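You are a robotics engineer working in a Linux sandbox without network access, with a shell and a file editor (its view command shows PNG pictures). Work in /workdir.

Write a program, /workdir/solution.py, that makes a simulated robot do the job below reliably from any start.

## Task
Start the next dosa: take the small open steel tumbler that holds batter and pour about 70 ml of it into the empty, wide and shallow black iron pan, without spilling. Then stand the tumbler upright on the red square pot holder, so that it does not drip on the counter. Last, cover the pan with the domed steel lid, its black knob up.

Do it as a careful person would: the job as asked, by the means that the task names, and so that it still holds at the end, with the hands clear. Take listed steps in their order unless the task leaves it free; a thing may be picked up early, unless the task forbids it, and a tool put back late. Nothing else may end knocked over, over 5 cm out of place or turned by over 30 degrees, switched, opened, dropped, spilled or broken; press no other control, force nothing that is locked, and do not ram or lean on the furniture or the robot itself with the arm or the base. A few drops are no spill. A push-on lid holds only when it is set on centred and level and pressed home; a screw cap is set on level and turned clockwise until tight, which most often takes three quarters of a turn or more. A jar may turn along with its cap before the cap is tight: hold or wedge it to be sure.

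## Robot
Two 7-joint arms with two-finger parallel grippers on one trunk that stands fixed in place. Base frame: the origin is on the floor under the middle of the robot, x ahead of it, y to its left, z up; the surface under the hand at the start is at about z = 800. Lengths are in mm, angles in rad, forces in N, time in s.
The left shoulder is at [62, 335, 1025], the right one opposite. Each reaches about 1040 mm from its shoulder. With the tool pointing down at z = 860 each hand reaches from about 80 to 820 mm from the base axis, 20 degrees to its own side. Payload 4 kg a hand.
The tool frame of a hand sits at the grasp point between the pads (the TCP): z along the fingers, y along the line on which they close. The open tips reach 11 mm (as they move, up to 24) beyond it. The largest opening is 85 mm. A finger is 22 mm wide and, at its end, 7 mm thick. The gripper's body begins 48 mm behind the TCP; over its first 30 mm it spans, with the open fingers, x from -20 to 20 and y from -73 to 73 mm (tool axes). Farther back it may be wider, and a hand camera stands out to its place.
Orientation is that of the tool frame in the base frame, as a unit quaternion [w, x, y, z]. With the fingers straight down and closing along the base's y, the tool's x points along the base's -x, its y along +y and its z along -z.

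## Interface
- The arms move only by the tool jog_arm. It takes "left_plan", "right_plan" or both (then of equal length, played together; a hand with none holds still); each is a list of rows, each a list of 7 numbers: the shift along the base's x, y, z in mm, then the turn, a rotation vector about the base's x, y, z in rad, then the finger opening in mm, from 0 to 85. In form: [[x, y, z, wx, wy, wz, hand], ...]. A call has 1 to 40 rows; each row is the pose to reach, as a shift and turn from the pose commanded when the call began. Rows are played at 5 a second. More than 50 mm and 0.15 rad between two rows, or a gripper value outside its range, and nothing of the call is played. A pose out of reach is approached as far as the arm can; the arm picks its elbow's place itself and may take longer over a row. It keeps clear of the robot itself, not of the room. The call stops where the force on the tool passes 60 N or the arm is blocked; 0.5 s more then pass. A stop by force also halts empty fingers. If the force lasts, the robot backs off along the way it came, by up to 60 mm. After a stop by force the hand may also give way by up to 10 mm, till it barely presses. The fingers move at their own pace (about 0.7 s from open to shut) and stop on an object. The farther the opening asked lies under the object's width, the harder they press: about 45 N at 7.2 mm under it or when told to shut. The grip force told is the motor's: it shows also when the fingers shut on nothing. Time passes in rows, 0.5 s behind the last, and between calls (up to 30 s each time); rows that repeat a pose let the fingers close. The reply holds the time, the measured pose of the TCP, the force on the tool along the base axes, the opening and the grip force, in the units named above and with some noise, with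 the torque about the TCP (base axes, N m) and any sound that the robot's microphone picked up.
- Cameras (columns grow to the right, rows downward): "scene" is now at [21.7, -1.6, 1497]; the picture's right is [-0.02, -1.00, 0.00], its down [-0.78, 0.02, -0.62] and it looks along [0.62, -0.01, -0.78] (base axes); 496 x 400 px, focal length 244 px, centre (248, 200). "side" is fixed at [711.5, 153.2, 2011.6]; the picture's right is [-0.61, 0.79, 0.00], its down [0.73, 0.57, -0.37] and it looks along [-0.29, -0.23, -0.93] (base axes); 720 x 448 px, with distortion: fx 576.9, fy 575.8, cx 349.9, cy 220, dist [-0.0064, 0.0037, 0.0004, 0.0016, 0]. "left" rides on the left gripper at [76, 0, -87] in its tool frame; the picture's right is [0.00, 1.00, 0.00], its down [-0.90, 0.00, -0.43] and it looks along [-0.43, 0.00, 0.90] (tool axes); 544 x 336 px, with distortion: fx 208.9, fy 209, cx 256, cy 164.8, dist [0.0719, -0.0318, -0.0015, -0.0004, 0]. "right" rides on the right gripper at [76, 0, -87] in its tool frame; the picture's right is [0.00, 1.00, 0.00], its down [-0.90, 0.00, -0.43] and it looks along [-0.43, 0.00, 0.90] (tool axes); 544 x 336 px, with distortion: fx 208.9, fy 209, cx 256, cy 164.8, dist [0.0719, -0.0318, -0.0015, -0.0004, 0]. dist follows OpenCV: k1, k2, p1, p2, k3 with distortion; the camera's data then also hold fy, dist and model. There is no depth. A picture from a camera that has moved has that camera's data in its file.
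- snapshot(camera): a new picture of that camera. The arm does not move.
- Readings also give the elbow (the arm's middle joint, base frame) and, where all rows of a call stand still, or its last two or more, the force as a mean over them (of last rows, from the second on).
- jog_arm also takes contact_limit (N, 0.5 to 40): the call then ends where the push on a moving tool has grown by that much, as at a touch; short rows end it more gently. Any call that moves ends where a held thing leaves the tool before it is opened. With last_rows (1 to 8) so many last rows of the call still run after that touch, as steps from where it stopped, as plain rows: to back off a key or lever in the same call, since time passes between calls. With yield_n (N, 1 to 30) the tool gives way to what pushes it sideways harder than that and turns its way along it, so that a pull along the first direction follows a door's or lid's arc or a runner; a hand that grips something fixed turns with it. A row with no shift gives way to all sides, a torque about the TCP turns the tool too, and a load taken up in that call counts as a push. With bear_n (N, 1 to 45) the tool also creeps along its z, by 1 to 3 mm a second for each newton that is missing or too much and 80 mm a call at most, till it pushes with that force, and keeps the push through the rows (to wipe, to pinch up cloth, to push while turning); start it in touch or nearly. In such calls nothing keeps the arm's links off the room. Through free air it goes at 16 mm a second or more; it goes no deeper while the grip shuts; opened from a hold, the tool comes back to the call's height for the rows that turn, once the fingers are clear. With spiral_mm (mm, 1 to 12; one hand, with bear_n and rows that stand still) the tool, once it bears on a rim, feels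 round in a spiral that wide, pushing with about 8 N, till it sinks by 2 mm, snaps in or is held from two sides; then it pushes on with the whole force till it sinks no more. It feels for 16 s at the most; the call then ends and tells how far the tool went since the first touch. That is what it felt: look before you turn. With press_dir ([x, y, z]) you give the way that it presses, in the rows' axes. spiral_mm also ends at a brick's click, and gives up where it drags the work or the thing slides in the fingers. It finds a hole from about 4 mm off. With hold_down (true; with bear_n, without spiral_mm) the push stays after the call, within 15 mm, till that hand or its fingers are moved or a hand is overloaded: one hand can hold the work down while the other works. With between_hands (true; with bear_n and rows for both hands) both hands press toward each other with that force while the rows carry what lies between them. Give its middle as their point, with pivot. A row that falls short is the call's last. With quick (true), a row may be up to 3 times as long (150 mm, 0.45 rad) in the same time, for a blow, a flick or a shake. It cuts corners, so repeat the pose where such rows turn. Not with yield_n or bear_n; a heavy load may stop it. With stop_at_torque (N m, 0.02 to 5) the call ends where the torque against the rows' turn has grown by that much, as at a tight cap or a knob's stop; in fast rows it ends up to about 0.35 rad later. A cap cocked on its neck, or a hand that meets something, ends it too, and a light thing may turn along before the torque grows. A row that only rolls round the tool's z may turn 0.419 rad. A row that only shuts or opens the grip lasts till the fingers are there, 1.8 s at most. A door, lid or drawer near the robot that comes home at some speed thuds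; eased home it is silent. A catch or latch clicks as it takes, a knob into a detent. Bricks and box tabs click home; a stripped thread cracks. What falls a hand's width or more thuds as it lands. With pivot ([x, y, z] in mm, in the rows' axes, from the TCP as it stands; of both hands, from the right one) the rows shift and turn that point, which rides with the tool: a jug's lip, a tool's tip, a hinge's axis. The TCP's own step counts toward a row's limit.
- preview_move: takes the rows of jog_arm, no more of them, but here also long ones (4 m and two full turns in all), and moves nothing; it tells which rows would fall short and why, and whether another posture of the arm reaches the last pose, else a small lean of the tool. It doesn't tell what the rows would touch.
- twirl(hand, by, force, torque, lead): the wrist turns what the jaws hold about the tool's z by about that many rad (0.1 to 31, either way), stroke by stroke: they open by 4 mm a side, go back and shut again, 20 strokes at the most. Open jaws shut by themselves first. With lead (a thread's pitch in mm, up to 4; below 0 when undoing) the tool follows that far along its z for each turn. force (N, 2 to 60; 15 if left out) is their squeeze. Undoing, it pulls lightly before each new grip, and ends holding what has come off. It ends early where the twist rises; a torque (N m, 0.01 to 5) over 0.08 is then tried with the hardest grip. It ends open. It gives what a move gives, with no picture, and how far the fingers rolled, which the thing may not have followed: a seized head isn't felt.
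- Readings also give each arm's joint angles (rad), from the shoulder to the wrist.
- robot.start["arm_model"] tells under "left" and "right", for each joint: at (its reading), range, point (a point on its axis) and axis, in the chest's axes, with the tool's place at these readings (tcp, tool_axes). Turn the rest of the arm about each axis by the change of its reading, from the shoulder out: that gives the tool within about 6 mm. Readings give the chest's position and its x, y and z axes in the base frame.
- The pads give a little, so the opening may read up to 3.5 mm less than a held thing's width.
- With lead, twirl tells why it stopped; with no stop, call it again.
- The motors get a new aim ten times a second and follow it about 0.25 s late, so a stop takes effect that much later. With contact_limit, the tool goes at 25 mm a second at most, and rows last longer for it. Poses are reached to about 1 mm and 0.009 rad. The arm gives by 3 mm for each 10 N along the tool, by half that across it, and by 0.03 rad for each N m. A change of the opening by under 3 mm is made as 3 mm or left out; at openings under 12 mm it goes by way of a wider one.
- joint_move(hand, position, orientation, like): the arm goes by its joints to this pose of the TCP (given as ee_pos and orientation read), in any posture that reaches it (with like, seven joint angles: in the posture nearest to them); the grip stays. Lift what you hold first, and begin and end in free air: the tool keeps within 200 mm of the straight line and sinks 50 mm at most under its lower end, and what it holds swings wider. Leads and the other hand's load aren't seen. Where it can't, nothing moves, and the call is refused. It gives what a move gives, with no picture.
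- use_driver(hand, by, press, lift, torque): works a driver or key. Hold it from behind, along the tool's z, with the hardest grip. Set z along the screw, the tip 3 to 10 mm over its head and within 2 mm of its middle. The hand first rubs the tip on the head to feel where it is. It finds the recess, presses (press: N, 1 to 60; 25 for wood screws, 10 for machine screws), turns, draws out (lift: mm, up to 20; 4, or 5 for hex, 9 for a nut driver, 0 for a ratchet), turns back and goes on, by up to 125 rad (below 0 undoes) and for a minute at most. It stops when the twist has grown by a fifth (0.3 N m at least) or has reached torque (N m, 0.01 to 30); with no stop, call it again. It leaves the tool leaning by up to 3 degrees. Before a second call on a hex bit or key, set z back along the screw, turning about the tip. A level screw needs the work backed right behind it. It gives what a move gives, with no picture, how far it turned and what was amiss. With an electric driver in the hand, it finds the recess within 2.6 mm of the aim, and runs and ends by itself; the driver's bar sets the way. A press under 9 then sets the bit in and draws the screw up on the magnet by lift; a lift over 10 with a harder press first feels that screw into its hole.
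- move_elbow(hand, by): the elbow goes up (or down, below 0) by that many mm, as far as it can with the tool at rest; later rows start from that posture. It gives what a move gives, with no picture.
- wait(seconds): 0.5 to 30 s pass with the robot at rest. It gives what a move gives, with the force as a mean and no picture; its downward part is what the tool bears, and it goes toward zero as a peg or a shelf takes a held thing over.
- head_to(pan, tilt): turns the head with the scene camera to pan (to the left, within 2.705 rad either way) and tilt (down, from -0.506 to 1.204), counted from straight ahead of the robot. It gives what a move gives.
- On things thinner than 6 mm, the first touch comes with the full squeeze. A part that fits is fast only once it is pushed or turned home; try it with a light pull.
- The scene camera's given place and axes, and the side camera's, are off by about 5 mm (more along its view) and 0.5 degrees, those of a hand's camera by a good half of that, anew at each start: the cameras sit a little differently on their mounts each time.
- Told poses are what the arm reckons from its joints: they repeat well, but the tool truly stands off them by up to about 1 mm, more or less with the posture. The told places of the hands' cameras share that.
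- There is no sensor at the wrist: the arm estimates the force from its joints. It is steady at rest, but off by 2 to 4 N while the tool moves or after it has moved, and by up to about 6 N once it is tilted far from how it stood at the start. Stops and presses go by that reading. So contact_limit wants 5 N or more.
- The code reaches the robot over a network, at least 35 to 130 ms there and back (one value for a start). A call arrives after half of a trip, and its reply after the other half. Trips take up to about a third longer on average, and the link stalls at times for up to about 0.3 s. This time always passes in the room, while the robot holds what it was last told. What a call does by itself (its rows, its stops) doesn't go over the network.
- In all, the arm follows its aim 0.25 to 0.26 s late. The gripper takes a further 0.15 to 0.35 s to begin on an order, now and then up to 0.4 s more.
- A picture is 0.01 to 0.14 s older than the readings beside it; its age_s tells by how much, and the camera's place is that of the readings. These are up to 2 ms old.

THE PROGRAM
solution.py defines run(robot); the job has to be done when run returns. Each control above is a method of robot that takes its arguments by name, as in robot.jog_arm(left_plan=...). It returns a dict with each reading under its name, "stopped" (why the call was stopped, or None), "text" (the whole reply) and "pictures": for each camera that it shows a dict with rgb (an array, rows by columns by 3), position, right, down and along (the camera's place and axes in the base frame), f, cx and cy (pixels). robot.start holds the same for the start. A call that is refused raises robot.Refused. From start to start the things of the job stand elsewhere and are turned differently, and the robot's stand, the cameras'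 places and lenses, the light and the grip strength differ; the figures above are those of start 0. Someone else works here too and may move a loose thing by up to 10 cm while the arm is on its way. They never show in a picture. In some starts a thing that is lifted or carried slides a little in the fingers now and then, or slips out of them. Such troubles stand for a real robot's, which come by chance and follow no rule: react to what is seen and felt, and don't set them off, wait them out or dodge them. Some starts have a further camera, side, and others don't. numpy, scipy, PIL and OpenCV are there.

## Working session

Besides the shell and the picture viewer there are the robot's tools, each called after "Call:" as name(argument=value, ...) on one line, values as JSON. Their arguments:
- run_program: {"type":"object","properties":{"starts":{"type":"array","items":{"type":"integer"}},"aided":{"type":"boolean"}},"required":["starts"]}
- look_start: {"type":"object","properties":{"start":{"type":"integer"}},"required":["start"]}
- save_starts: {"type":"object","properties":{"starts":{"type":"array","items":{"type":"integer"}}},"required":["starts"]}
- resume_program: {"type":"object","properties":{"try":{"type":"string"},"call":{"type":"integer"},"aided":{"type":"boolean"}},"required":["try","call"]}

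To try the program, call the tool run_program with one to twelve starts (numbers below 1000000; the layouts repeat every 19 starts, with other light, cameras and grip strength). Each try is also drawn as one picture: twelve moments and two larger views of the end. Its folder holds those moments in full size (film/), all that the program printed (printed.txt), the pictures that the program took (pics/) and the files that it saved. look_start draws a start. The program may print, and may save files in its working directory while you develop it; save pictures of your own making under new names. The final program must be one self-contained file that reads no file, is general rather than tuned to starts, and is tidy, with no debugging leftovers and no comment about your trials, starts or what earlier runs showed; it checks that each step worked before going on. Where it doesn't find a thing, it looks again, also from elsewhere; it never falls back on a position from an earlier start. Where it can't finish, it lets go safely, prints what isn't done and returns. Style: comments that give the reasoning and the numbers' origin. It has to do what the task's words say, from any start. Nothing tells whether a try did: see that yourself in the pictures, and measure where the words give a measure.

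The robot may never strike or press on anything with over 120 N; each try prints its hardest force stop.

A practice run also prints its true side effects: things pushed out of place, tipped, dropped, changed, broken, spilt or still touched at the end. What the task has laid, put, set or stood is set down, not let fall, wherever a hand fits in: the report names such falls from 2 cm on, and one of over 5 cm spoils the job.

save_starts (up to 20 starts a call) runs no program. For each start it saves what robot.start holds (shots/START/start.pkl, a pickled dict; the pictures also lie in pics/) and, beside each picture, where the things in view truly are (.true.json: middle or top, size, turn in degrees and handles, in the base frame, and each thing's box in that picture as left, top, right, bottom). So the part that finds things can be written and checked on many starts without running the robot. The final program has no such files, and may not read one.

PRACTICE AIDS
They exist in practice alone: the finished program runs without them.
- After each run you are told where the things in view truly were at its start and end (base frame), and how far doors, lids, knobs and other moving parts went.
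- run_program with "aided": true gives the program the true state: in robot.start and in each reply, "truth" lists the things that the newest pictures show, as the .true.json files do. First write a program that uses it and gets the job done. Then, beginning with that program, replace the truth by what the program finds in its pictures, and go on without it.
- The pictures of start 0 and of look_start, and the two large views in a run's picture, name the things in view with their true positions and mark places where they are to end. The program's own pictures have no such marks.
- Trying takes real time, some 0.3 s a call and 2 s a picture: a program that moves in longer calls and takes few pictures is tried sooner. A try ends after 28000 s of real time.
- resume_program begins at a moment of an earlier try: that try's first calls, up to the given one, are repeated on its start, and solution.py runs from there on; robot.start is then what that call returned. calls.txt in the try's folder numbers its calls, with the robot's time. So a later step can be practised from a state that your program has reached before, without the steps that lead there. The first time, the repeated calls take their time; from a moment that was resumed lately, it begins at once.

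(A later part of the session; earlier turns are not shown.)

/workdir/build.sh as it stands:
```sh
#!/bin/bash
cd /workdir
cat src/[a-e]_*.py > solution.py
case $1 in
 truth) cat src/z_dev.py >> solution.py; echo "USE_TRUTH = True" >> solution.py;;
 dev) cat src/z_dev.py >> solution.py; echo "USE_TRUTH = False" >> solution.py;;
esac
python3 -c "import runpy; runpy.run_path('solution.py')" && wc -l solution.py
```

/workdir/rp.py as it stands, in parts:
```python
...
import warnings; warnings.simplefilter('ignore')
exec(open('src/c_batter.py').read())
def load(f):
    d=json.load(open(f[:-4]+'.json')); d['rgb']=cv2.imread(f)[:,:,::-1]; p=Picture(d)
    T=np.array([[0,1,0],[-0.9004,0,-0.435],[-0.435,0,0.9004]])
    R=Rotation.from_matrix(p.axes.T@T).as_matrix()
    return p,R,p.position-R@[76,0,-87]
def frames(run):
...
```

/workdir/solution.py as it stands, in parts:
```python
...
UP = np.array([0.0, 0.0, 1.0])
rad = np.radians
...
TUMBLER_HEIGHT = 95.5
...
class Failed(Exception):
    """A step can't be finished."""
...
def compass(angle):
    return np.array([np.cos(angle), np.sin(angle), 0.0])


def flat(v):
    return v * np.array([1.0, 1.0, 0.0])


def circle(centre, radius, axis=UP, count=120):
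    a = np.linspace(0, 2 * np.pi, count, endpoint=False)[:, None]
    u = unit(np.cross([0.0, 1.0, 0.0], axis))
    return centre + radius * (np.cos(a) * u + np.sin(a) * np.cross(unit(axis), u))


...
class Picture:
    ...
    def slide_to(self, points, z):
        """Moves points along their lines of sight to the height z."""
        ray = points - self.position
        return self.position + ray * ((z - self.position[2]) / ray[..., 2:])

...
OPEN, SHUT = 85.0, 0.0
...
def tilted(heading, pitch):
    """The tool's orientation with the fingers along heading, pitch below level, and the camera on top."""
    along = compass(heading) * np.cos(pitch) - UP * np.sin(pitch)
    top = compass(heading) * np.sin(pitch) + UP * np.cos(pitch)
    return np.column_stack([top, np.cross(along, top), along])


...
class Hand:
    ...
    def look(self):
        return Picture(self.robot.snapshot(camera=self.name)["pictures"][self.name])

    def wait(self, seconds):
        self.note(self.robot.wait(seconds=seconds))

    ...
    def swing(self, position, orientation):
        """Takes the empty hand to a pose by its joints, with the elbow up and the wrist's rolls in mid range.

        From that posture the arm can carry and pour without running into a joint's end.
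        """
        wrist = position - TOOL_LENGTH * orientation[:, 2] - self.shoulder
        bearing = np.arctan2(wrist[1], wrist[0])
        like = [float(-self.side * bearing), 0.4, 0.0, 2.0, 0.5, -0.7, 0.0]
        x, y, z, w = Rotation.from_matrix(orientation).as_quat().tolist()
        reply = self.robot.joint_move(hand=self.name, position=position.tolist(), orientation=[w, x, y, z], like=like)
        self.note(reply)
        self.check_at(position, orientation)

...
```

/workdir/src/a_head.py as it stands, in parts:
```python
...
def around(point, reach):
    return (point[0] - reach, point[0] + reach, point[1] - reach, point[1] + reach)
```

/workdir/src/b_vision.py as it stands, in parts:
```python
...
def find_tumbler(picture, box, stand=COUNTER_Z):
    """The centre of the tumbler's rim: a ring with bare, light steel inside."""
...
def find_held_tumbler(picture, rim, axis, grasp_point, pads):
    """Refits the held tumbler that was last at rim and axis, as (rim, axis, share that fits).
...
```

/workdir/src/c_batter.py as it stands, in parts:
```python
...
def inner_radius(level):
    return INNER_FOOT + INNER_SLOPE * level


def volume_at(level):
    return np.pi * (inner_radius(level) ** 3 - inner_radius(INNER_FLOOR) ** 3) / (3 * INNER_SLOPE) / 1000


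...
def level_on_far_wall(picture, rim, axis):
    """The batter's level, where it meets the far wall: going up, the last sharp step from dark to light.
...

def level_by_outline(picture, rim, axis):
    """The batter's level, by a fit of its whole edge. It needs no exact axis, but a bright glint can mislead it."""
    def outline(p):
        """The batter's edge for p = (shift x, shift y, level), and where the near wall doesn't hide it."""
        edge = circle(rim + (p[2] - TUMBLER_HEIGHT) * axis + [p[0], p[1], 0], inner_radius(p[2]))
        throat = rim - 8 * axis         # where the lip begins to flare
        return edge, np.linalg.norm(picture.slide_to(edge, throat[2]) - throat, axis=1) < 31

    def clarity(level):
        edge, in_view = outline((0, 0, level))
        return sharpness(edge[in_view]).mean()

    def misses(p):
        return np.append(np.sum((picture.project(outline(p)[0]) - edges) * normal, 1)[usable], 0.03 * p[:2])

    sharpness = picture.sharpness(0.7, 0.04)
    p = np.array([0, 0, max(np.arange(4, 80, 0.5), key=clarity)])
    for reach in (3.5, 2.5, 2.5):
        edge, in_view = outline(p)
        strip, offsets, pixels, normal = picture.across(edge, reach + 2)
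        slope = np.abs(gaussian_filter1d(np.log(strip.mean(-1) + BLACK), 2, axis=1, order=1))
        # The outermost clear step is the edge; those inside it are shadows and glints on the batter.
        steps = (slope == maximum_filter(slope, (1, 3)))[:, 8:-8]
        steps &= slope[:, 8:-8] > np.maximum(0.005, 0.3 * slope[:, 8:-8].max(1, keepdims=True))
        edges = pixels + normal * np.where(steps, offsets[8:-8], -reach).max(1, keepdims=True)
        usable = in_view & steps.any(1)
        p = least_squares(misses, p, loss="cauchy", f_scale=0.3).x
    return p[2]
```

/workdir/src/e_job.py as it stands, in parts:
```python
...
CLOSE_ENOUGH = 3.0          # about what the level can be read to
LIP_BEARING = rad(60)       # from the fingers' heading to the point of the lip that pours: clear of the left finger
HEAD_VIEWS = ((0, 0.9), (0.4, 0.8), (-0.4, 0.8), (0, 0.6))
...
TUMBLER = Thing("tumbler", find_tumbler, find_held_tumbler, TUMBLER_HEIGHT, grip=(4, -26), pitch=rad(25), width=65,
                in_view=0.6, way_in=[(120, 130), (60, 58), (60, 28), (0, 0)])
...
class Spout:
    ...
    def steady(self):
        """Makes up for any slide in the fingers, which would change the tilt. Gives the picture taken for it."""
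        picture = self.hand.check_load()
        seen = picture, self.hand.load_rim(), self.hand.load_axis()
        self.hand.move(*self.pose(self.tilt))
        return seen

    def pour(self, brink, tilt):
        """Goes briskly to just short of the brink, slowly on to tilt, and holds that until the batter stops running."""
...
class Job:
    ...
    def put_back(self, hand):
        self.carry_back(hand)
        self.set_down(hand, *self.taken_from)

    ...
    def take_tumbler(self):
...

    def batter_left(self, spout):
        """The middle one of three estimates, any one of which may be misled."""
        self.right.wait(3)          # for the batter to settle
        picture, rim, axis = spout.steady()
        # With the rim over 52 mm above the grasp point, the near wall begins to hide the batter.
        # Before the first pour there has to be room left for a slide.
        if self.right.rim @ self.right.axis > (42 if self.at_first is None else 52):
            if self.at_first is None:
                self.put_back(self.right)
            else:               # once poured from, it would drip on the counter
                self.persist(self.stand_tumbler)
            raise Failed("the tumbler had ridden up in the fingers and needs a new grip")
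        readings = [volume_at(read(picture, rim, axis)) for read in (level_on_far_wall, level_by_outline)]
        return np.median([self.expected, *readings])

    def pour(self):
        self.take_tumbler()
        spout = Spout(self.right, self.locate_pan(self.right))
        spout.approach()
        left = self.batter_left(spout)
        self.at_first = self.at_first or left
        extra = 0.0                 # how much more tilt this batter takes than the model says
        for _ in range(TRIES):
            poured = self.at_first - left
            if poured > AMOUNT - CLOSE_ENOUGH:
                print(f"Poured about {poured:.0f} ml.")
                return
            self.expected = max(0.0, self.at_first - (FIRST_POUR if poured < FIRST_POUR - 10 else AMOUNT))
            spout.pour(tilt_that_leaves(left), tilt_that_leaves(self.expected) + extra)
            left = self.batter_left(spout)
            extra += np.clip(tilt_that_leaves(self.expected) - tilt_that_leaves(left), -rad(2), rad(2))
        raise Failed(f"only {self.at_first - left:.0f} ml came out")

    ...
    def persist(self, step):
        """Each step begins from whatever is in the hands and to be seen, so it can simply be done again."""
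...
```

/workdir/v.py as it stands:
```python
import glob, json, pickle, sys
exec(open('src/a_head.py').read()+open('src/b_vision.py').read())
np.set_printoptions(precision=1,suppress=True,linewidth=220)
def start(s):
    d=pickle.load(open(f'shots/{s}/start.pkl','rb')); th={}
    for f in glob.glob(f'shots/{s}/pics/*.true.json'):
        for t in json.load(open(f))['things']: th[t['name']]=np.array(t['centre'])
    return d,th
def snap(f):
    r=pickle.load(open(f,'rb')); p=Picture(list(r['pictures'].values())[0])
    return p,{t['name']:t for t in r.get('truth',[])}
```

```bash
cd /workdir; cp -r src old/src_v5; python3 - <<'EOF'
p='src/c_batter.py'; s=open(p).read()
old=s[s.index('def level_by_outline'):s.index('    def clarity(level):')]
new='''def batter_edge(picture, rim, axis, level, shift=(0, 0)):
    """The batter's edge at a level in the upright tumbler, and where the near wall doesn't hide it."""
    edge = circle(rim + (level - TUMBLER_HEIGHT) * axis + [*shift, 0], inner_radius(level))
    throat = rim - 8 * axis         # where the lip begins to flare
    return edge, np.linalg.norm(picture.slide_to(edge, throat[2]) - throat, axis=1) < 31


def level_by_outline(picture, rim, axis):
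    """The batter's level, by a fit of its whole edge. It needs no exact axis, but a bright glint can mislead it."""
    def outline(p):
        return batter_edge(picture, rim, axis, level=p[2], shift=p[:2])

'''
s=s.replace(old,new); open(p,'w').write(s)
p='src/e_job.py'; s=open(p).read()
old=s[s.index('    def batter_left(self, spout):'):s.index('    def pour(self):\n        self.take_tumbler()')]
new='''    def batter_left(self, spout):
        """The middle one of three estimates, any one of which may be misled."""
        self.right.wait(3)          # for the batter to settle
        picture, rim, axis = spout.steady()
        self.check_tumbler_grip(picture, rim, axis)
        readings = [volume_at(read(picture, rim, axis)) for read in (level_on_far_wall, level_by_outline)]
        return np.median([self.expected, *readings])

    def check_tumbler_grip(self, picture, rim, axis):
        """Sets the tumbler down for a new grip if it has slid so far that a low level couldn't be read.

        A fresh grip shows 0.6 of the batter's edge; with less than 0.4, the readings are 10 ml out. With the rim
        over 52 mm above the grasp point, the camera sees it too flat. Before pouring, room is left for a slide.
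        """
        least_share, most_height = (0.46, 42) if self.at_first is None else (0.4, 52)
        _, in_view = batter_edge(picture, rim, axis, LOW_LEVEL)
        if in_view.mean() > least_share and self.right.rim @ self.right.axis < most_height:
            return
        if self.at_first is None:
            self.put_back(self.right)
        else:                       # once poured from, it would drip on the counter
            self.persist(self.stand_tumbler)
        raise Failed("the tumbler had slid in the fingers and needs a new grip")

'''
s=s.replace(old,new)
s=s.replace('''LIP_BEARING = rad(60)''','''LOW_LEVEL = 11.0            # 20 ml, about the least that is left after pouring
LIP_BEARING = rad(60)''',1)
open(p,'w').write(s)
EOF
./build.sh; awk 'length>120' solution.py; python3 rp.py runs/025_start100 runs/025_start108
python3 - <<'EOF'
import os; os.chdir('/workdir')
from rp import *
print(volume_at(11.0))
for run in sorted(glob.glob('runs/025_start*')):
    print(run[-3:], ['%.2f'%batter_edge(p,c,a,11.0)[1].mean() for f,kind,p,c,a,h in frames(run) if kind=='read'])
EOF
cat > dev_pivot.py <<'EOF'

def run(robot):
    job = Job(robot); h = job.right
    job.left.place = "park"; h.place = "work"; h.opening = SHUT; h.load = TUMBLER
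    heading = h.heading(); R = tilted(heading, TUMBLER.pitch)
    h.rim, h.axis = R.T @ (4 * compass(heading) + 21.5 * UP), R.T @ UP
    job.taken_from = (np.array([354.0, -15.0, 895.5]), heading); job.sight_error = -4.5; job.expected = 99
    for step in (job.pour, job.stand_tumbler):
        job.persist(step)
EOF
cat dev_pivot.py >> solution.py
```

```text
1019 solution.py
025_start100 | 021 h1 99 | 034 h20 97/98 | tilt 74.2 | 058 h19 37/38 | tilt 77.4 | 082 h19 29/29
025_start108 | 022 h1 131 | 035 h26 144/132 | tilt 65.6 | 057 h28 83/82 | tilt 67.9 | 079 h33 68/77 | tilt 70.2 | 102 h37 57/42
19.64309911628003
100 ['0.61', '0.61', '0.61']
101 ['0.23', '0.23', '0.07']
102 ['0.40', '0.32', '0.30']
103 ['0.59', '0.59', '0.59']
104 ['0.57', '0.57', '0.57']
105 ['0.59', '0.59', '0.58']
106 ['0.44', '0.42', '0.42']
107 ['0.58', '0.59', '0.59']
108 ['0.28', '0.27', '0.23', '0.29']
109 ['0.61', '0.61', '0.61']
```

Call:
resume_program(try="025_start101", call=17)

```text
start 101: the program ran to its end; ended at 324 s after 142 calls; force stops 0; side effects: none; picture: runs/029_start101/film.png
truly, at the start (base frame, mm): steel tumbler middle [354.0, -15.0, 848.0], turned -4.0 degrees; iron dosa pan middle [829.0, -79.0, 954.0], turned -101.0 degrees; pot holder middle [329.0, 291.0, 806.0], turned 2.0 degrees; steel pan lid middle [348.0, -304.0, 832.0], turned -8.0 degrees; right burner knob middle [638.0, -74.0, 881.0], turned to 0.0 degrees (shut 0.0, open 170.0); middle burner knob middle [638.0, 157.0, 881.0], turned to 0.0 degrees (shut 0.0, open 170.0); tongs middle [565.0, -375.0, 815.0], turned -87.0 degrees; dinner plate middle [699.0, 128.0, 922.0], turned -90.0 degrees; oil spoon middle [615.0, -300.0, 807.0], turned 82.0 degrees; ragi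 dosa middle [701.0, 131.0, 916.0], its own corners [[670.0, 221.0, 917.0], [607.0, 120.0, 911.0], [711.0, 37.0, 914.0], [795.0, 132.0, 916.0]], 100% lying open
truly, at the end (base frame, mm): steel tumbler middle [320.0, 281.0, 858.0], turned -17.0 degrees; iron dosa pan middle [829.0, -79.0, 954.0], turned -101.0 degrees; pot holder middle [329.0, 291.0, 806.0], turned 2.0 degrees; steel pan lid middle [348.0, -304.0, 832.0], turned -8.0 degrees; middle burner knob middle [638.0, 157.0, 881.0], turned to 0.0 degrees (shut 0.0, open 170.0); dinner plate middle [699.0, 128.0, 922.0], turned -90.0 degrees; ragi dosa middle [701.0, 131.0, 916.0], its own corners [[670.0, 221.0, 917.0], [607.0, 120.0, 911.0], [711.0, 37.0, 914.0], [795.0, 132.0, 916.0]], 100% lying open; left burner knob middle [638.0, 383.0, 881.0], turned to 0.0 degrees (shut 0.0, open 170.0); right burner knob middle [638.0, -74.0, 881.0], turned to 0.0 degrees (shut 0.0, open 170.0)
truly, parts that move: right burner knob turns from 0 (shut) to 170 (open) degrees: 0 at the start, 0 to 0 on the way, 0 at the end; middle burner knob turns from 0 (shut) to 170 (open) degrees: 0 at the start, 0 to 0 on the way, 0 at the end; left pot cupboard door turns from 0 (shut) to 108 (open) degrees: 0 at the start, 0 to 0 on the way, 0 at the end; left burner knob turns from 0 (shut) to 170 (open) degrees: 0 at the start, 0 to 0 on the way, 0 at the end
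Trying again, since the tumbler had slid in the fingers and needs a new grip.
Trying again, since the tumbler had slid in the fingers and needs a new grip.
Poured about 70 ml.
```

```bash
cd /workdir; ls runs | tail -3; cat runs/029_start101/printed.txt; tail -15 solution.py; awk '{printf "%s | ", $0} END {print ""}' runs/029_start101/calls.txt | sed 's/jog_arm/j/g; s/snapshot/S/g; s/joint_move/JM/g' | cut -c1-3000
```

```text
027_start102
028_start108
029_start101
Trying again, since the tumbler had slid in the fingers and needs a new grip.
Trying again, since the tumbler had slid in the fingers and needs a new grip.
Poured about 70 ml.
            job.persist(step)
        except (Failed, robot.Refused) as why:
            print(f"Stopped, since {why}. Not done: {'; '.join(name for _, name in steps[done:])}.")
            job.let_go()
            return
    print("Done: the batter is poured, the tumbler stands on the pot holder and the pan is covered.")

def run(robot):
    job = Job(robot); h = job.right
    job.left.place = "park"; h.place = "work"; h.opening = SHUT; h.load = TUMBLER
    heading = h.heading(); R = tilted(heading, TUMBLER.pitch)
    h.rim, h.axis = R.T @ (4 * compass(heading) + 21.5 * UP), R.T @ UP
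    job.taken_from = (np.array([354.0, -15.0, 895.5]), heading); job.sight_error = -4.5; job.expected = 99
    for step in (job.pour, job.stand_tumbler):
        job.persist(step)
1 7.9 s JM | 2 16.3 s JM | 3 17.5 s head_to | 4 17.6 s S | 5 18.0 s S | 6 23.6 s JM | 7 31.2 s JM | 8 31.3 s S | 9 34.4 s j | 10 34.5 s S | 11 36.0 s j | 12 36.1 s S | 13 38.8 s j | 14 38.8 s S | 15 41.0 s j | 16 41.1 s S | 17 45.2 s j | 18 46.2 s j | 19 46.3 s S | 20 50.6 s j | 21 50.7 s S | 22 53.9 s j | 23 54.0 s S | 24 58.1 s j | 25 59.5 s j | 26 63.1 s wait | 27 63.2 s S | 28 64.4 s j | 29 65.6 s j | 30 71.6 s j | 31 74.0 s j | 32 74.1 s S | 33 75.5 s j | 34 80.9 s j | 35 81.0 s S | 36 82.6 s j | 37 84.6 s j | 38 85.7 s j | 39 88.3 s j | 40 90.1 s j | 41 98.9 s JM | 42 104.4 s JM | 43 105.5 s head_to | 44 105.6 s S | 45 106.1 s S | 46 111.7 s JM | 47 119.2 s JM | 48 119.3 s S | 49 122.4 s j | 50 122.5 s S | 51 124.0 s j | 52 124.1 s S | 53 126.9 s j | 54 127.0 s S | 55 129.2 s j | 56 129.2 s S | 57 133.4 s j | 58 133.5 s S | 59 137.2 s j | 60 137.3 s S | 61 141.8 s j | 62 142.9 s j | 63 146.5 s wait | 64 146.6 s S | 65 149.4 s j | 66 151.3 s j | 67 157.3 s j | 68 159.7 s j | 69 159.8 s S | 70 161.4 s j | 71 166.6 s j | 72 166.8 s S | 73 168.6 s j | 74 170.6 s j | 75 171.7 s j | 76 174.3 s j | 77 176.1 s j | 78 184.7 s JM | 79 190.2 s JM | 80 191.3 s head_to | 81 191.4 s S | 82 191.9 s S | 83 197.5 s JM | 84 206.0 s JM | 85 206.1 s S | 86 209.2 s j | 87 209.3 s S | 88 210.8 s j | 89 210.9 s S | 90 213.7 s j | 91 213.8 s S | 92 216.2 s j | 93 216.3 s S | 94 220.5 s j | 95 220.6 s S | 96 224.3 s j | 97 224.4 s S | 98 228.6 s j | 99 229.8 s j | 100 233.4 s wait | 101 233.5 s S | 102 234.6 s j | 103 239.4 s j | 104 239.5 s S | 105 240.6 s j | 106 248.8 s j | 107 248.9 s S | 108 250.2 s j | 109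 250.3 s S | 110 251.4 s j | 111 251.5 s S | 112 252.7 s j | 113 252.8 s S | 114 254.0 s j | 115 254.1 s S | 116 255.3 s j | 117 255.4 s S | 118 256.6 s j | 119 262.5 s j | 120 266.1 s wait | 121 266.2 s S | 122 267.3 s j | 123 272.6 s j | 124 272.7 s S | 125 273.9 s j | 126 277.5 s j | 127 277.6 s S | 128 278.8 s j | 129 278.9 s S | 130 280.0 s j | 131 280.1 s S | 132 281.3 s j | 133 281.4 s S | 134 282.6 s j | 135 282.7 s S | 136 283.9 s j | 137 284.0 s S | 138 285.2 s j | 139 291.1 s j | 140 294.6 s wait | 141 294.7 s S | 142 296.0 s j | 143 297.2 s j | 144 297.3 s S | 145 298.6 s head_to | 146 298.7 s S | 147 306.1 s j | 148 306.1 s S | 149 308.9 s j | 150 308.9 s S | 151 309.0 s S | 152 310.6 s j | 153 316.1 s j | 154 316.2 s S | 155 317.8 s j | 156 319.7 s j | 157 320.9 s j | 158 323.5 s j | 159 323.6 s S | 
```

View /workdir/runs/029_start101/film.png

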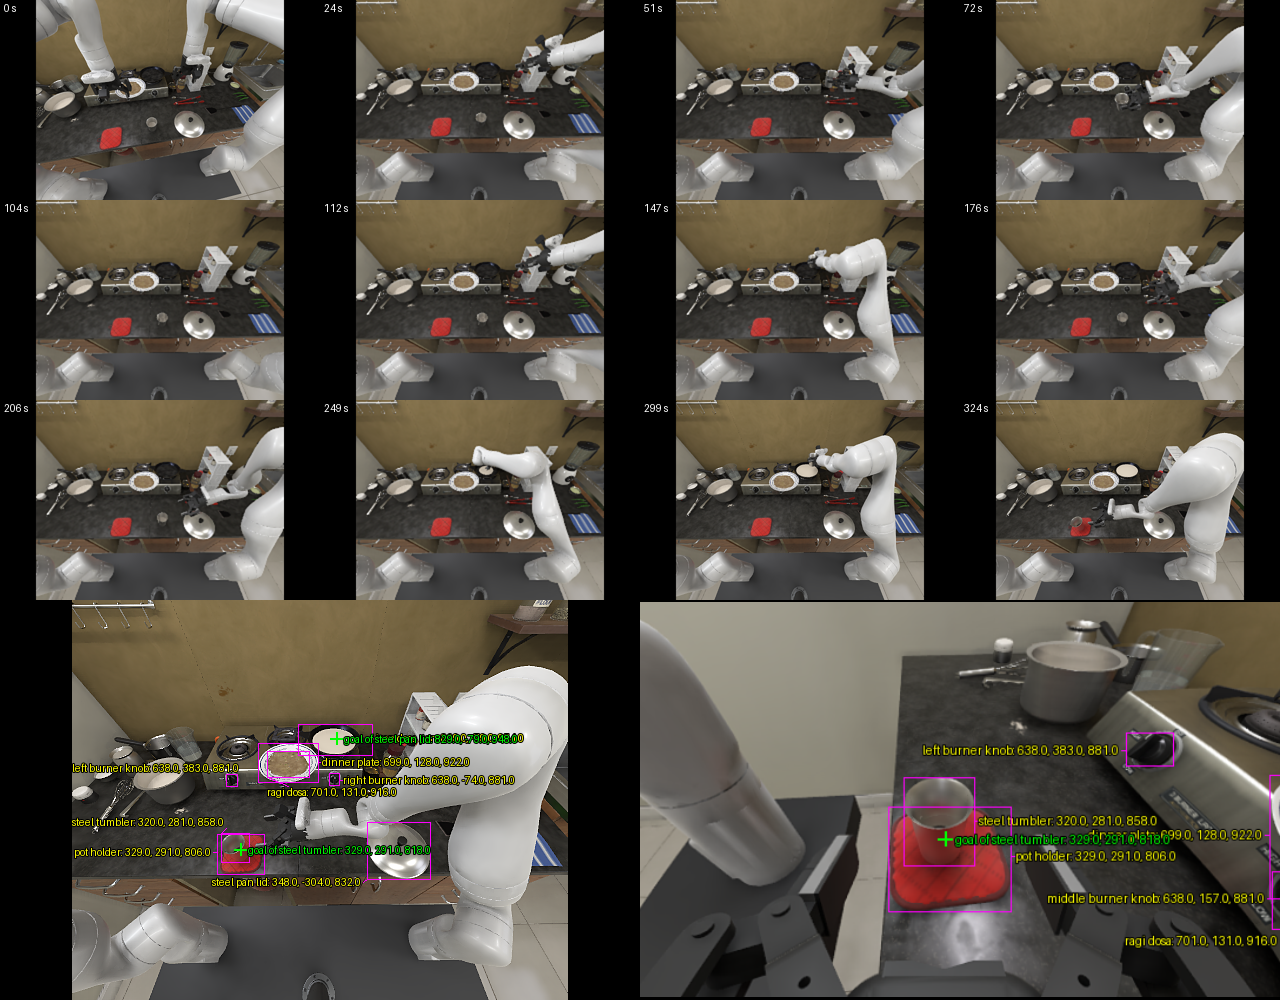

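```bash
cd /workdir; cat > t31.py <<'EOF'
from rp import *
run=sys.argv[1]
pics=[f for f in sorted(glob.glob(run+'/pics/*_right.png')) if '/000_' not in f]
print([f.split('/')[-1][:3]+':%d'%load(f)[2][2] for f in pics])
EOF
python3 t31.py runs/029_start101
```

```text
['026:1080', '029:1116', '031:1116', '036:1060', '043:907', '047:852', '065:1001', '067:928', '069:899', '072:871', '074:871', '076:1079', '079:1109', '084:1054', '090:909', '094:852', '110:1001', '112:928', '114:899', '116:871', '118:871', '121:1078', '123:1109', '128:1054', '131:1044', '135:1038', '137:1040', '139:1040', '141:1040', '143:1040', '145:1039', '150:1049', '153:1036', '157:1040', '159:1042', '161:1042', '163:1042', '165:1042', '167:1042', '172:1050', '175:1073', '182:924', '185:865', '190:995']
```

```bash
cd /workdir; cat > t32.py <<'EOF'
from rp import *
run='runs/029_start101/pics/'
for seq in (['074','076','079','084','090','094'],['118','121','123','128','131','150','172','175','182']):
    rim=None
    for n in seq:
        p,R,P=load(run+n+'_right.png')
        if rim is None:
            c=find_tumbler(p,around(P,30)); rim,ax=R.T@(c-P),R.T@UP; print(n,'grasp h%.1f'%(rim@ax),'%.0f ml'%volume_at(level_on_far_wall(p,c,UP))); continue
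        c,a,sh=find_held_tumbler(p,P+R@rim,R@ax,P,R[:,1]); rim=R.T@(c-P)
        if np.linalg.norm(a-R@ax)>rad(1.5): ax=R.T@a
        s='  %s piv %.1f h %.1f fit %.2f lean %.0f'%(n,np.degrees(np.arctan2(-ax[2],ax[0]))-25,rim@ax,sh,np.degrees(np.arccos(a[2])))
        if n in('084','128','150','172'): s+=' view %.2f  %.0f/%.0f'%(batter_edge(p,c,R@ax,11)[1].mean(),volume_at(level_on_far_wall(p,c,R@ax)),volume_at(level_by_outline(p,c,R@ax)))
        print(s)
EOF
python3 t32.py
```

```text
074 grasp h20.8 98 ml
  076 piv -0.1 h 20.9 fit 0.95 lean 0
  079 piv -3.3 h 26.3 fit 0.87 lean 3
  084 piv -3.3 h 30.1 fit 1.00 lean 4 view 0.47  98/100
  090 piv -8.4 h 41.3 fit 0.97 lean 4
  094 piv -8.4 h 41.4 fit 0.97 lean 1
118 grasp h21.1 98 ml
  121 piv -0.2 h 21.2 fit 0.95 lean 1
  123 piv -0.2 h 21.4 fit 0.84 lean 1
  128 piv -2.8 h 26.7 fit 1.00 lean 3 view 0.51  102/100
  131 piv -2.8 h 26.5 fit 0.88 lean 53
  150 piv -2.8 h 26.7 fit 0.81 lean 1 view 0.50  37/41
  172 piv -2.8 h 26.9 fit 0.82 lean 1 view 0.50  25/30
  175 piv -2.8 h 26.8 fit 0.85 lean 0
  182 piv -5.5 h 38.1 fit 0.93 lean 3
```

```bash
cd /workdir; python3 - <<'EOF'
p='src/e_job.py'; s=open(p).read()
s=s.replace('''        A fresh grip shows 0.6 of the batter's edge; with less than 0.4, the readings are 10 ml out. With the rim
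        over 52 mm above the grasp point, the camera sees it too flat. Before pouring, room is left for a slide.
''','''        A fresh grip shows 0.6 of the batter's edge; with only a third, a reading may be 10 ml out. A rim more
        than 52 mm over the grasp point is seen too flat. Before pouring, room is left for a further slide.
''')
s=s.replace('(0.46, 42) if self.at_first is None else (0.4, 52)','(0.43, 42) if self.at_first is None else (0.37, 52)')
open(p,'w').write(s)
EOF
./build.sh; awk 'length>120' solution.py; grep -n "def run" solution.py; grep -n -A22 "def check_tumbler_grip" solution.py; python3 -m pyflakes solution.py 2>&1 | head; cp solution.py old/final_v2.py
```

```text
1019 solution.py
1008:def run(robot):
867:    def check_tumbler_grip(self, picture, rim, axis):
868-        """Sets the tumbler down for a new grip if it has slid so far that a low level couldn't be read.
869-
870-        A fresh grip shows 0.6 of the batter's edge; with only a third, a reading may be 10 ml out. A rim more
871-        than 52 mm over the grasp point is seen too flat. Before pouring, room is left for a further slide.
872-        """
873-        least_share, most_height = (0.43, 42) if self.at_first is None else (0.37, 52)
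874-        _, in_view = batter_edge(picture, rim, axis, LOW_LEVEL)
875-        if in_view.mean() > least_share and self.right.rim @ self.right.axis < most_height:
876-            return
877-        if self.at_first is None:
878-            self.put_back(self.right)
879-        else:                       # once poured from, it would drip on the counter
880-            self.persist(self.stand_tumbler)
881-        raise Failed("the tumbler had slid in the fingers and needs a new grip")
882-
883-    def pour(self):
884-        self.take_tumbler()
885-        spout = Spout(self.right, self.locate_pan(self.right))
886-        spout.approach()
887-        left = self.batter_left(spout)
888-        self.at_first = self.at_first or left
889-        extra = 0.0                 # how much more tilt this batter takes than the model says
python3.13: No module named pyflakes
```

Call:
run_program(starts=[110,111,112,113,114,115,116,117,118,119])

```text
start 110: the program ran to its end; ended at 356 s after 171 calls; force stops 0; side effects: none; picture: runs/030_start110/film.png
truly, at the start (base frame, mm): steel tumbler middle [350.0, 107.0, 848.0], turned 154.0 degrees; iron dosa pan middle [779.0, -79.0, 954.0], turned -101.0 degrees; pot holder middle [447.0, 381.0, 806.0], turned 85.0 degrees; steel pan lid middle [307.0, -167.0, 832.0], turned 70.0 degrees; right burner knob middle [588.0, -75.0, 881.0], turned to 0.0 degrees (shut 0.0, open 170.0); dinner plate middle [650.0, 128.0, 922.0], turned -90.0 degrees; ragi dosa middle [651.0, 131.0, 916.0], its own corners [[620.0, 221.0, 917.0], [557.0, 120.0, 911.0], [661.0, 37.0, 914.0], [745.0, 132.0, 916.0]], 100% lying open
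truly, at the end (base frame, mm): steel tumbler middle [462.0, 385.0, 858.0], turned 112.0 degrees; iron dosa pan middle [779.0, -79.0, 954.0], turned -101.0 degrees; pot holder middle [447.0, 381.0, 806.0], turned 85.0 degrees; steel pan lid middle [776.0, -84.0, 993.0], turned 140.0 degrees; lid middle [690.0, -495.0, 1079.0], turned 180.0 degrees
truly, parts that move: right burner knob turns from 0 (shut) to 170 (open) degrees: 0 at the start, 0 to 0 on the way, 0 at the end; middle burner knob turns from 0 (shut) to 170 (open) degrees: 0 at the start, 0 to 0 on the way, 0 at the end; left burner knob turns from 0 (shut) to 170 (open) degrees: 0 at the start, 0 to 0 on the way, 0 at the end; left pot cupboard door turns from 0 (shut) to 108 (open) degrees: 0 at the start, 0 to 0 on the way, 0 at the end
Trying again, since the tumbler had slid in the fingers and needs a new grip.
Poured about 70 ml.
Trying again, since the lid slipped out of the fingers.
Done: the batter is poured, the tumbler stands on the pot holder and the pan is covered.

start 111: the program ran to its end; ended at 262 s after 134 calls; force stops 0; side effects: none; picture: runs/030_start111/film.png
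truly, at the start (base frame, mm): steel tumbler middle [288.0, -7.0, 848.0], turned -43.0 degrees; iron dosa pan middle [779.0, -79.0, 954.0], turned -101.0 degrees; pot holder middle [453.0, 326.0, 806.0], turned -40.0 degrees; steel pan lid middle [299.0, -358.0, 832.0], turned -93.0 degrees; dinner plate middle [650.0, 128.0, 922.0], turned -90.0 degrees; ragi dosa middle [651.0, 131.0, 916.0], its own corners [[620.0, 221.0, 917.0], [557.0, 120.0, 911.0], [661.0, 37.0, 914.0], [745.0, 132.0, 916.0]], 100% lying open; right burner knob middle [588.0, -75.0, 881.0], turned to 0.0 degrees (shut 0.0, open 170.0)
truly, at the end (base frame, mm): steel tumbler middle [452.0, 320.0, 859.0], turned -95.0 degrees; iron dosa pan middle [779.0, -79.0, 954.0], turned -101.0 degrees; pot holder middle [453.0, 326.0, 806.0], turned -40.0 degrees; steel pan lid middle [780.0, -80.0, 993.0], turned -55.0 degrees; lid middle [690.0, -495.0, 1079.0], turned 180.0 degrees
truly, parts that move: right burner knob turns from 0 (shut) to 170 (open) degrees: 0 at the start, 0 to 0 on the way, 0 at the end; middle burner knob turns from 0 (shut) to 170 (open) degrees: 0 at the start, 0 to 0 on the way, 0 at the end; left pot cupboard door turns from 0 (shut) to 108 (open) degrees: 0 at the start, 0 to 0 on the way, 0 at the end; left burner knob turns from 0 (shut) to 170 (open) degrees: 0 at the start, 0 to 0 on the way, 0 at the end; right pot cupboard door turns from 0 (shut) to 108 (open) degrees: 0 at the start, 0 to 0 on the way, 0 at the end
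Poured about 71 ml.
Trying again, since the lid slipped out of the fingers.
Done: the batter is poured, the tumbler stands on the pot holder and the pan is covered.

start 112: the program ran to its end; ended at 231 s after 118 calls; force stops 0; side effects: none; picture: runs/030_start112/film.png
truly, at the start (base frame, mm): steel tumbler middle [237.0, 169.0, 848.0], turned 51.0 degrees; iron dosa pan middle [779.0, -79.0, 954.0], turned -101.0 degrees; pot holder middle [398.0, 359.0, 806.0], turned -61.0 degrees; steel pan lid middle [399.0, -74.0, 832.0], turned -83.0 degrees; right burner knob middle [588.0, -74.0, 881.0], turned to 0.0 degrees (shut 0.0, open 170.0)
truly, at the end (base frame, mm): steel tumbler middle [389.0, 356.0, 858.0], turned 11.0 degrees; iron dosa pan middle [779.0, -79.0, 954.0], turned -101.0 degrees; pot holder middle [398.0, 359.0, 806.0], turned -61.0 degrees; steel pan lid middle [780.0, -80.0, 993.0], turned -25.0 degrees; lid middle [690.0, -495.0, 1079.0], turned 180.0 degrees
truly, parts that move: right burner knob turns from 0 (shut) to 170 (open) degrees: 0 at the start, 0 to 0 on the way, 0 at the end; middle burner knob turns from 0 (shut) to 170 (open) degrees: 0 at the start, 0 to 0 on the way, 0 at the end; left burner knob turns from 0 (shut) to 170 (open) degrees: 0 at the start, 0 to 0 on the way, 0 at the end; left pot cupboard door turns from 0 (shut) to 108 (open) degrees: 0 at the start, 0 to 0 on the way, 0 at the end
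Poured about 70 ml.
Done: the batter is poured, the tumbler stands on the pot holder and the pan is covered.

start 113: the program ran to its end; ended at 315 s after 159 calls; force stops 0; side effects: none; picture: runs/030_start113/film.png
truly, at the start (base frame, mm): steel tumbler middle [381.0, 135.0, 848.0], turned 179.0 degrees; iron dosa pan middle [779.0, -29.0, 954.0], turned -101.0 degrees; pot holder middle [294.0, 296.0, 806.0], turned 10.0 degrees; steel pan lid middle [296.0, -257.0, 832.0], turned -8.0 degrees; right burner knob middle [588.0, -25.0, 881.0], turned to 0.0 degrees (shut 0.0, open 170.0); dinner plate middle [650.0, 178.0, 922.0], turned -90.0 degrees; ragi dosa middle [651.0, 181.0, 916.0], its own corners [[620.0, 271.0, 917.0], [558.0, 170.0, 911.0], [661.0, 87.0, 914.0], [745.0, 182.0, 916.0]], 100% lying open; tongs middle [515.0, -325.0, 815.0], turned -87.0 degrees; oil spoon middle [565.0, -250.0, 807.0], turned 82.0 degrees
truly, at the end (base frame, mm): steel tumbler middle [302.0, 294.0, 859.0], turned -169.0 degrees; iron dosa pan middle [779.0, -29.0, 954.0], turned -101.0 degrees; pot holder middle [293.0, 298.0, 806.0], turned 10.0 degrees; steel pan lid middle [780.0, -30.0, 993.0], turned 55.0 degrees
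truly, parts that move: right burner knob turns from 0 (shut) to 170 (open) degrees: 0 at the start, 0 to 0 on the way, 0 at the end; middle burner knob turns from 0 (shut) to 170 (open) degrees: 0 at the start, 0 to 0 on the way, 0 at the end; left burner knob turns from 0 (shut) to 170 (open) degrees: 0 at the start, 0 to 0 on the way, 0 at the end; left pot cupboard door turns from 0 (shut) to 108 (open) degrees: 0 at the start, 0 to 0 on the way, 0 at the end; right pot cupboard door turns from 0 (shut) to 108 (open) degrees: 0 at the start, 0 to 0 on the way, 0 at the end
Trying again, since the tumbler had slid in the fingers and needs a new grip.
Poured about 71 ml.
Done: the batter is poured, the tumbler stands on the pot holder and the pan is covered.

start 114: the program ran to its end; ended at 227 s after 118 calls; force stops 0; side effects: none; picture: runs/030_start114/film.png
truly, at the start (base frame, mm): steel tumbler middle [438.0, -3.0, 848.0], turned 107.0 degrees; iron dosa pan middle [779.0, -79.0, 954.0], turned -101.0 degrees; pot holder middle [386.0, 297.0, 806.0], turned 159.0 degrees; steel pan lid middle [327.0, -220.0, 832.0], turned 88.0 degrees; right burner knob middle [588.0, -75.0, 881.0], turned to 0.0 degrees (shut 0.0, open 170.0); dinner plate middle [650.0, 128.0, 922.0], turned -90.0 degrees; ragi dosa middle [651.0, 131.0, 916.0], its own corners [[620.0, 221.0, 917.0], [557.0, 120.0, 911.0], [661.0, 37.0, 914.0], [745.0, 132.0, 916.0]], 100% lying open; oil spoon middle [565.0, -300.0, 807.0], turned 82.0 degrees
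truly, at the end (base frame, mm): steel tumbler middle [385.0, 297.0, 859.0], turned 93.0 degrees; iron dosa pan middle [779.0, -79.0, 954.0], turned -101.0 degrees; pot holder middle [386.0, 297.0, 806.0], turned 159.0 degrees; steel pan lid middle [779.0, -79.0, 993.0], turned 148.0 degrees; lid middle [690.0, -495.0, 1079.0], turned 180.0 degrees
truly, parts that move: right burner knob turns from 0 (shut) to 170 (open) degrees: 0 at the start, 0 to 0 on the way, 0 at the end; middle burner knob turns from 0 (shut) to 170 (open) degrees: 0 at the start, 0 to 0 on the way, 0 at the end; left burner knob turns from 0 (shut) to 170 (open) degrees: 0 at the start, 0 to 0 on the way, 0 at the end; right pot cupboard door turns from 0 (shut) to 108 (open) degrees: 0 at the start, 0 to 0 on the way, 0 at the end; left pot cupboard door turns from 0 (shut) to 108 (open) degrees: 0 at the start, 0 to 0 on the way, 0 at the end
Poured about 70 ml.
Done: the batter is poured, the tumbler stands on the pot holder and the pan is covered.

start 115: the program ran to its end; ended at 278 s after 134 calls; force stops 0; side effects: none; picture: runs/030_start115/film.png
truly, at the start (base frame, mm): steel tumbler middle [378.0, 98.0, 848.0], turned 4.0 degrees; iron dosa pan middle [779.0, -29.0, 954.0], turned -101.0 degrees; pot holder middle [458.0, 341.0, 806.0], turned -47.0 degrees; steel pan lid middle [322.0, -83.0, 832.0], turned 92.0 degrees; right burner knob middle [588.0, -25.0, 881.0], turned to 0.0 degrees (shut 0.0, open 170.0); dinner plate middle [650.0, 178.0, 922.0], turned -90.0 degrees; ragi dosa middle [651.0, 181.0, 916.0], its own corners [[620.0, 271.0, 917.0], [558.0, 170.0, 911.0], [661.0, 87.0, 914.0], [745.0, 182.0, 916.0]], 100% lying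 open; oil spoon middle [565.0, -250.0, 807.0], turned 82.0 degrees; tongs middle [515.0, -325.0, 815.0], turned -87.0 degrees
truly, at the end (base frame, mm): steel tumbler middle [450.0, 333.0, 858.0], turned -17.0 degrees; iron dosa pan middle [779.0, -29.0, 954.0], turned -101.0 degrees; pot holder middle [458.0, 341.0, 806.0], turned -47.0 degrees; steel pan lid middle [780.0, -30.0, 993.0], turned 162.0 degrees
truly, parts that move: right burner knob turns from 0 (shut) to 170 (open) degrees: 0 at the start, 0 to 0 on the way, 0 at the end; middle burner knob turns from 0 (shut) to 170 (open) degrees: 0 at the start, 0 to 0 on the way, 0 at the end; left burner knob turns from 0 (shut) to 170 (open) degrees: 0 at the start, 0 to 0 on the way, 0 at the end; left pot cupboard door turns from 0 (shut) to 108 (open) degrees: 0 at the start, 0 to 0 on the way, 0 at the end
Poured about 70 ml.
Trying again, since the lid slipped out of the fingers.
Done: the batter is poured, the tumbler stands on the pot holder and the pan is covered.

start 116: the program ran to its end; ended at 226 s after 118 calls; force stops 0; side effects: none; picture: runs/030_start116/film.png
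truly, at the start (base frame, mm): steel tumbler middle [323.0, -60.0, 848.0], turned -1.0 degrees; iron dosa pan middle [779.0, -129.0, 954.0], turned -101.0 degrees; pot holder middle [351.0, 310.0, 806.0], turned 30.0 degrees; steel pan lid middle [291.0, -309.0, 832.0], turned -90.0 degrees; right burner knob middle [588.0, -124.0, 881.0], turned to 0.0 degrees (shut 0.0, open 170.0); dinner plate middle [649.0, 78.0, 922.0], turned -90.0 degrees; ragi dosa middle [651.0, 81.0, 916.0], its own corners [[620.0, 171.0, 917.0], [557.0, 70.0, 911.0], [661.0, -13.0, 914.0], [745.0, 82.0, 916.0]], 100% lying open; oil spoon middle [565.0, -350.0, 807.0], turned 82.0 degrees; tongs middle [515.0, -425.0, 815.0], turned -87.0 degrees; lid middle [722.0, -413.0, 940.0], turned -72.0 degrees; wooden spatula middle [687.0, -344.0, 869.0], turned -178.0 degrees; left burner knob middle [588.0, 333.0, 881.0], turned to 0.0 degrees (shut 0.0, open 170.0); paprika jar middle [690.0, -545.0, 1045.0], turned 180.0 degrees
truly, at the end (base frame, mm): steel tumbler middle [353.0, 283.0, 858.0], turned -24.0 degrees; iron dosa pan middle [779.0, -129.0, 954.0], turned -101.0 degrees; pot holder middle [351.0, 310.0, 806.0], turned 30.0 degrees; steel pan lid middle [780.0, -130.0, 993.0], turned -44.0 degrees; lid middle [690.0, -545.0, 1079.0], turned 180.0 degrees; paprika jar middle [690.0, -545.0, 1045.0], turned 180.0 degrees
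truly, parts that move: right burner knob turns from 0 (shut) to 170 (open) degrees: 0 at the start, 0 to 0 on the way, 0 at the end; left burner knob turns from 0 (shut) to 170 (open) degrees: 0 at the start, 0 to 0 on the way, 0 at the end; middle burner knob turns from 0 (shut) to 170 (open) degrees: 0 at the start, 0 to 0 on the way, 0 at the end; left pot cupboard door turns from 0 (shut) to 108 (open) degrees: 0 at the start, 0 to 0 on the way, 0 at the end; right pot cupboard door turns from 0 (shut) to 108 (open) degrees: 0 at the start, 0 to 0 on the way, 0 at the end
Poured about 70 ml.
Done: the batter is poured, the tumbler stands on the pot holder and the pan is covered.

start 117: the program ran to its end; ended at 217 s after 116 calls; force stops 0; side effects: none; picture: runs/030_start117/film.png
truly, at the start (base frame, mm): steel tumbler middle [486.0, 77.0, 848.0], turned 151.0 degrees; iron dosa pan middle [829.0, -79.0, 954.0], turned -101.0 degrees; pot holder middle [455.0, 282.0, 806.0], turned -40.0 degrees; steel pan lid middle [400.0, -253.0, 832.0], turned 1.0 degrees; right burner knob middle [638.0, -75.0, 881.0], turned to 0.0 degrees (shut 0.0, open 170.0); middle burner knob middle [638.0, 157.0, 881.0], turned to 0.0 degrees (shut 0.0, open 170.0)
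truly, at the end (base frame, mm): steel tumbler middle [447.0, 276.0, 858.0], turned 132.0 degrees; iron dosa pan middle [829.0, -79.0, 954.0], turned -101.0 degrees; pot holder middle [454.0, 281.0, 806.0], turned -40.0 degrees; steel pan lid middle [831.0, -80.0, 993.0], turned 48.0 degrees
truly, parts that move: right burner knob turns from 0 (shut) to 170 (open) degrees: 0 at the start, 0 to 0 on the way, 0 at the end; middle burner knob turns from 0 (shut) to 170 (open) degrees: 0 at the start, 0 to 0 on the way, 0 at the end; left burner knob turns from 0 (shut) to 170 (open) degrees: 0 at the start, 0 to 0 on the way, 0 at the end; right pot cupboard door turns from 0 (shut) to 108 (open) degrees: 0 at the start, 0 to 0 on the way, 0 at the end
Poured about 70 ml.
Done: the batter is poured, the tumbler stands on the pot holder and the pan is covered.

start 118: the program ran to its end; ended at 224 s after 116 calls; force stops 0; side effects: none; picture: runs/030_start118/film.png
truly, at the start (base frame, mm): steel tumbler middle [416.0, -30.0, 848.0], turned -70.0 degrees; iron dosa pan middle [779.0, -79.0, 954.0], turned -101.0 degrees; pot holder middle [399.0, 425.0, 806.0], turned -121.0 degrees; steel pan lid middle [349.0, -290.0, 832.0], turned 179.0 degrees; dinner plate middle [649.0, 128.0, 922.0], turned -90.0 degrees; ragi dosa middle [651.0, 131.0, 916.0], its own corners [[620.0, 221.0, 917.0], [557.0, 120.0, 911.0], [661.0, 37.0, 914.0], [745.0, 132.0, 916.0]], 100% lying open; right burner knob middle [588.0, -74.0, 881.0], turned to 0.0 degrees (shut 0.0, open 170.0)
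truly, at the end (base frame, mm): steel tumbler middle [388.0, 426.0, 858.0], turned -87.0 degrees; iron dosa pan middle [779.0, -79.0, 954.0], turned -101.0 degrees; pot holder middle [399.0, 424.0, 806.0], turned -121.0 degrees; steel pan lid middle [781.0, -80.0, 993.0], turned -137.0 degrees; lid middle [690.0, -495.0, 1079.0], turned 180.0 degrees
truly, parts that move: right burner knob turns from 0 (shut) to 170 (open) degrees: 0 at the start, 0 to 0 on the way, 0 at the end; middle burner knob turns from 0 (shut) to 170 (open) degrees: 0 at the start, 0 to 0 on the way, 0 at the end; left pot cupboard door turns from 0 (shut) to 108 (open) degrees: 0 at the start, 0 to 0 on the way, 0 at the end; left burner knob turns from 0 (shut) to 170 (open) degrees: 0 at the start, 0 to 0 on the way, 0 at the end; right pot cupboard door turns from 0 (shut) to 108 (open) degrees: 0 at the start, 0 to 0 on the way, 0 at the end
Poured about 73 ml.
Done: the batter is poured, the tumbler stands on the pot holder and the pan is covered.

start 119: the program ran to its end; ended at 233 s after 119 calls; force stops 0; side effects: none; picture: runs/030_start119/film.png
truly, at the start (base frame, mm): steel tumbler middle [454.0, 161.0, 848.0], turned 112.0 degrees; iron dosa pan middle [829.0, -29.0, 954.0], turned -101.0 degrees; pot holder middle [396.0, 472.0, 806.0], turned -82.0 degrees; steel pan lid middle [344.0, -69.0, 832.0], turned 175.0 degrees; dinner plate middle [700.0, 178.0, 922.0], turned -90.0 degrees; ragi dosa middle [701.0, 180.0, 916.0], its own corners [[670.0, 271.0, 917.0], [608.0, 170.0, 911.0], [711.0, 87.0, 914.0], [795.0, 182.0, 916.0]], 100% lying open; right burner knob middle [638.0, -25.0, 881.0], turned to 0.0 degrees (shut 0.0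, open 170.0); left burner knob middle [638.0, 433.0, 881.0], turned to 0.0 degrees (shut 0.0, open 170.0)
truly, at the end (base frame, mm): steel tumbler middle [391.0, 478.0, 858.0], turned 101.0 degrees; iron dosa pan middle [829.0, -29.0, 954.0], turned -101.0 degrees; pot holder middle [395.0, 470.0, 806.0], turned -82.0 degrees; steel pan lid middle [831.0, -30.0, 993.0], turned -116.0 degrees
truly, parts that move: right burner knob turns from 0 (shut) to 170 (open) degrees: 0 at the start, 0 to 0 on the way, 0 at the end; left burner knob turns from 0 (shut) to 170 (open) degrees: 0 at the start, 0 to 0 on the way, 0 at the end; middle burner knob turns from 0 (shut) to 170 (open) degrees: 0 at the start, 0 to 0 on the way, 0 at the end; left pot cupboard door turns from 0 (shut) to 108 (open) degrees: 0 at the start, 0 to 0 on the way, 0 at the end
Poured about 70 ml.
Done: the batter is poured, the tumbler stands on the pot holder and the pan is covered.
```

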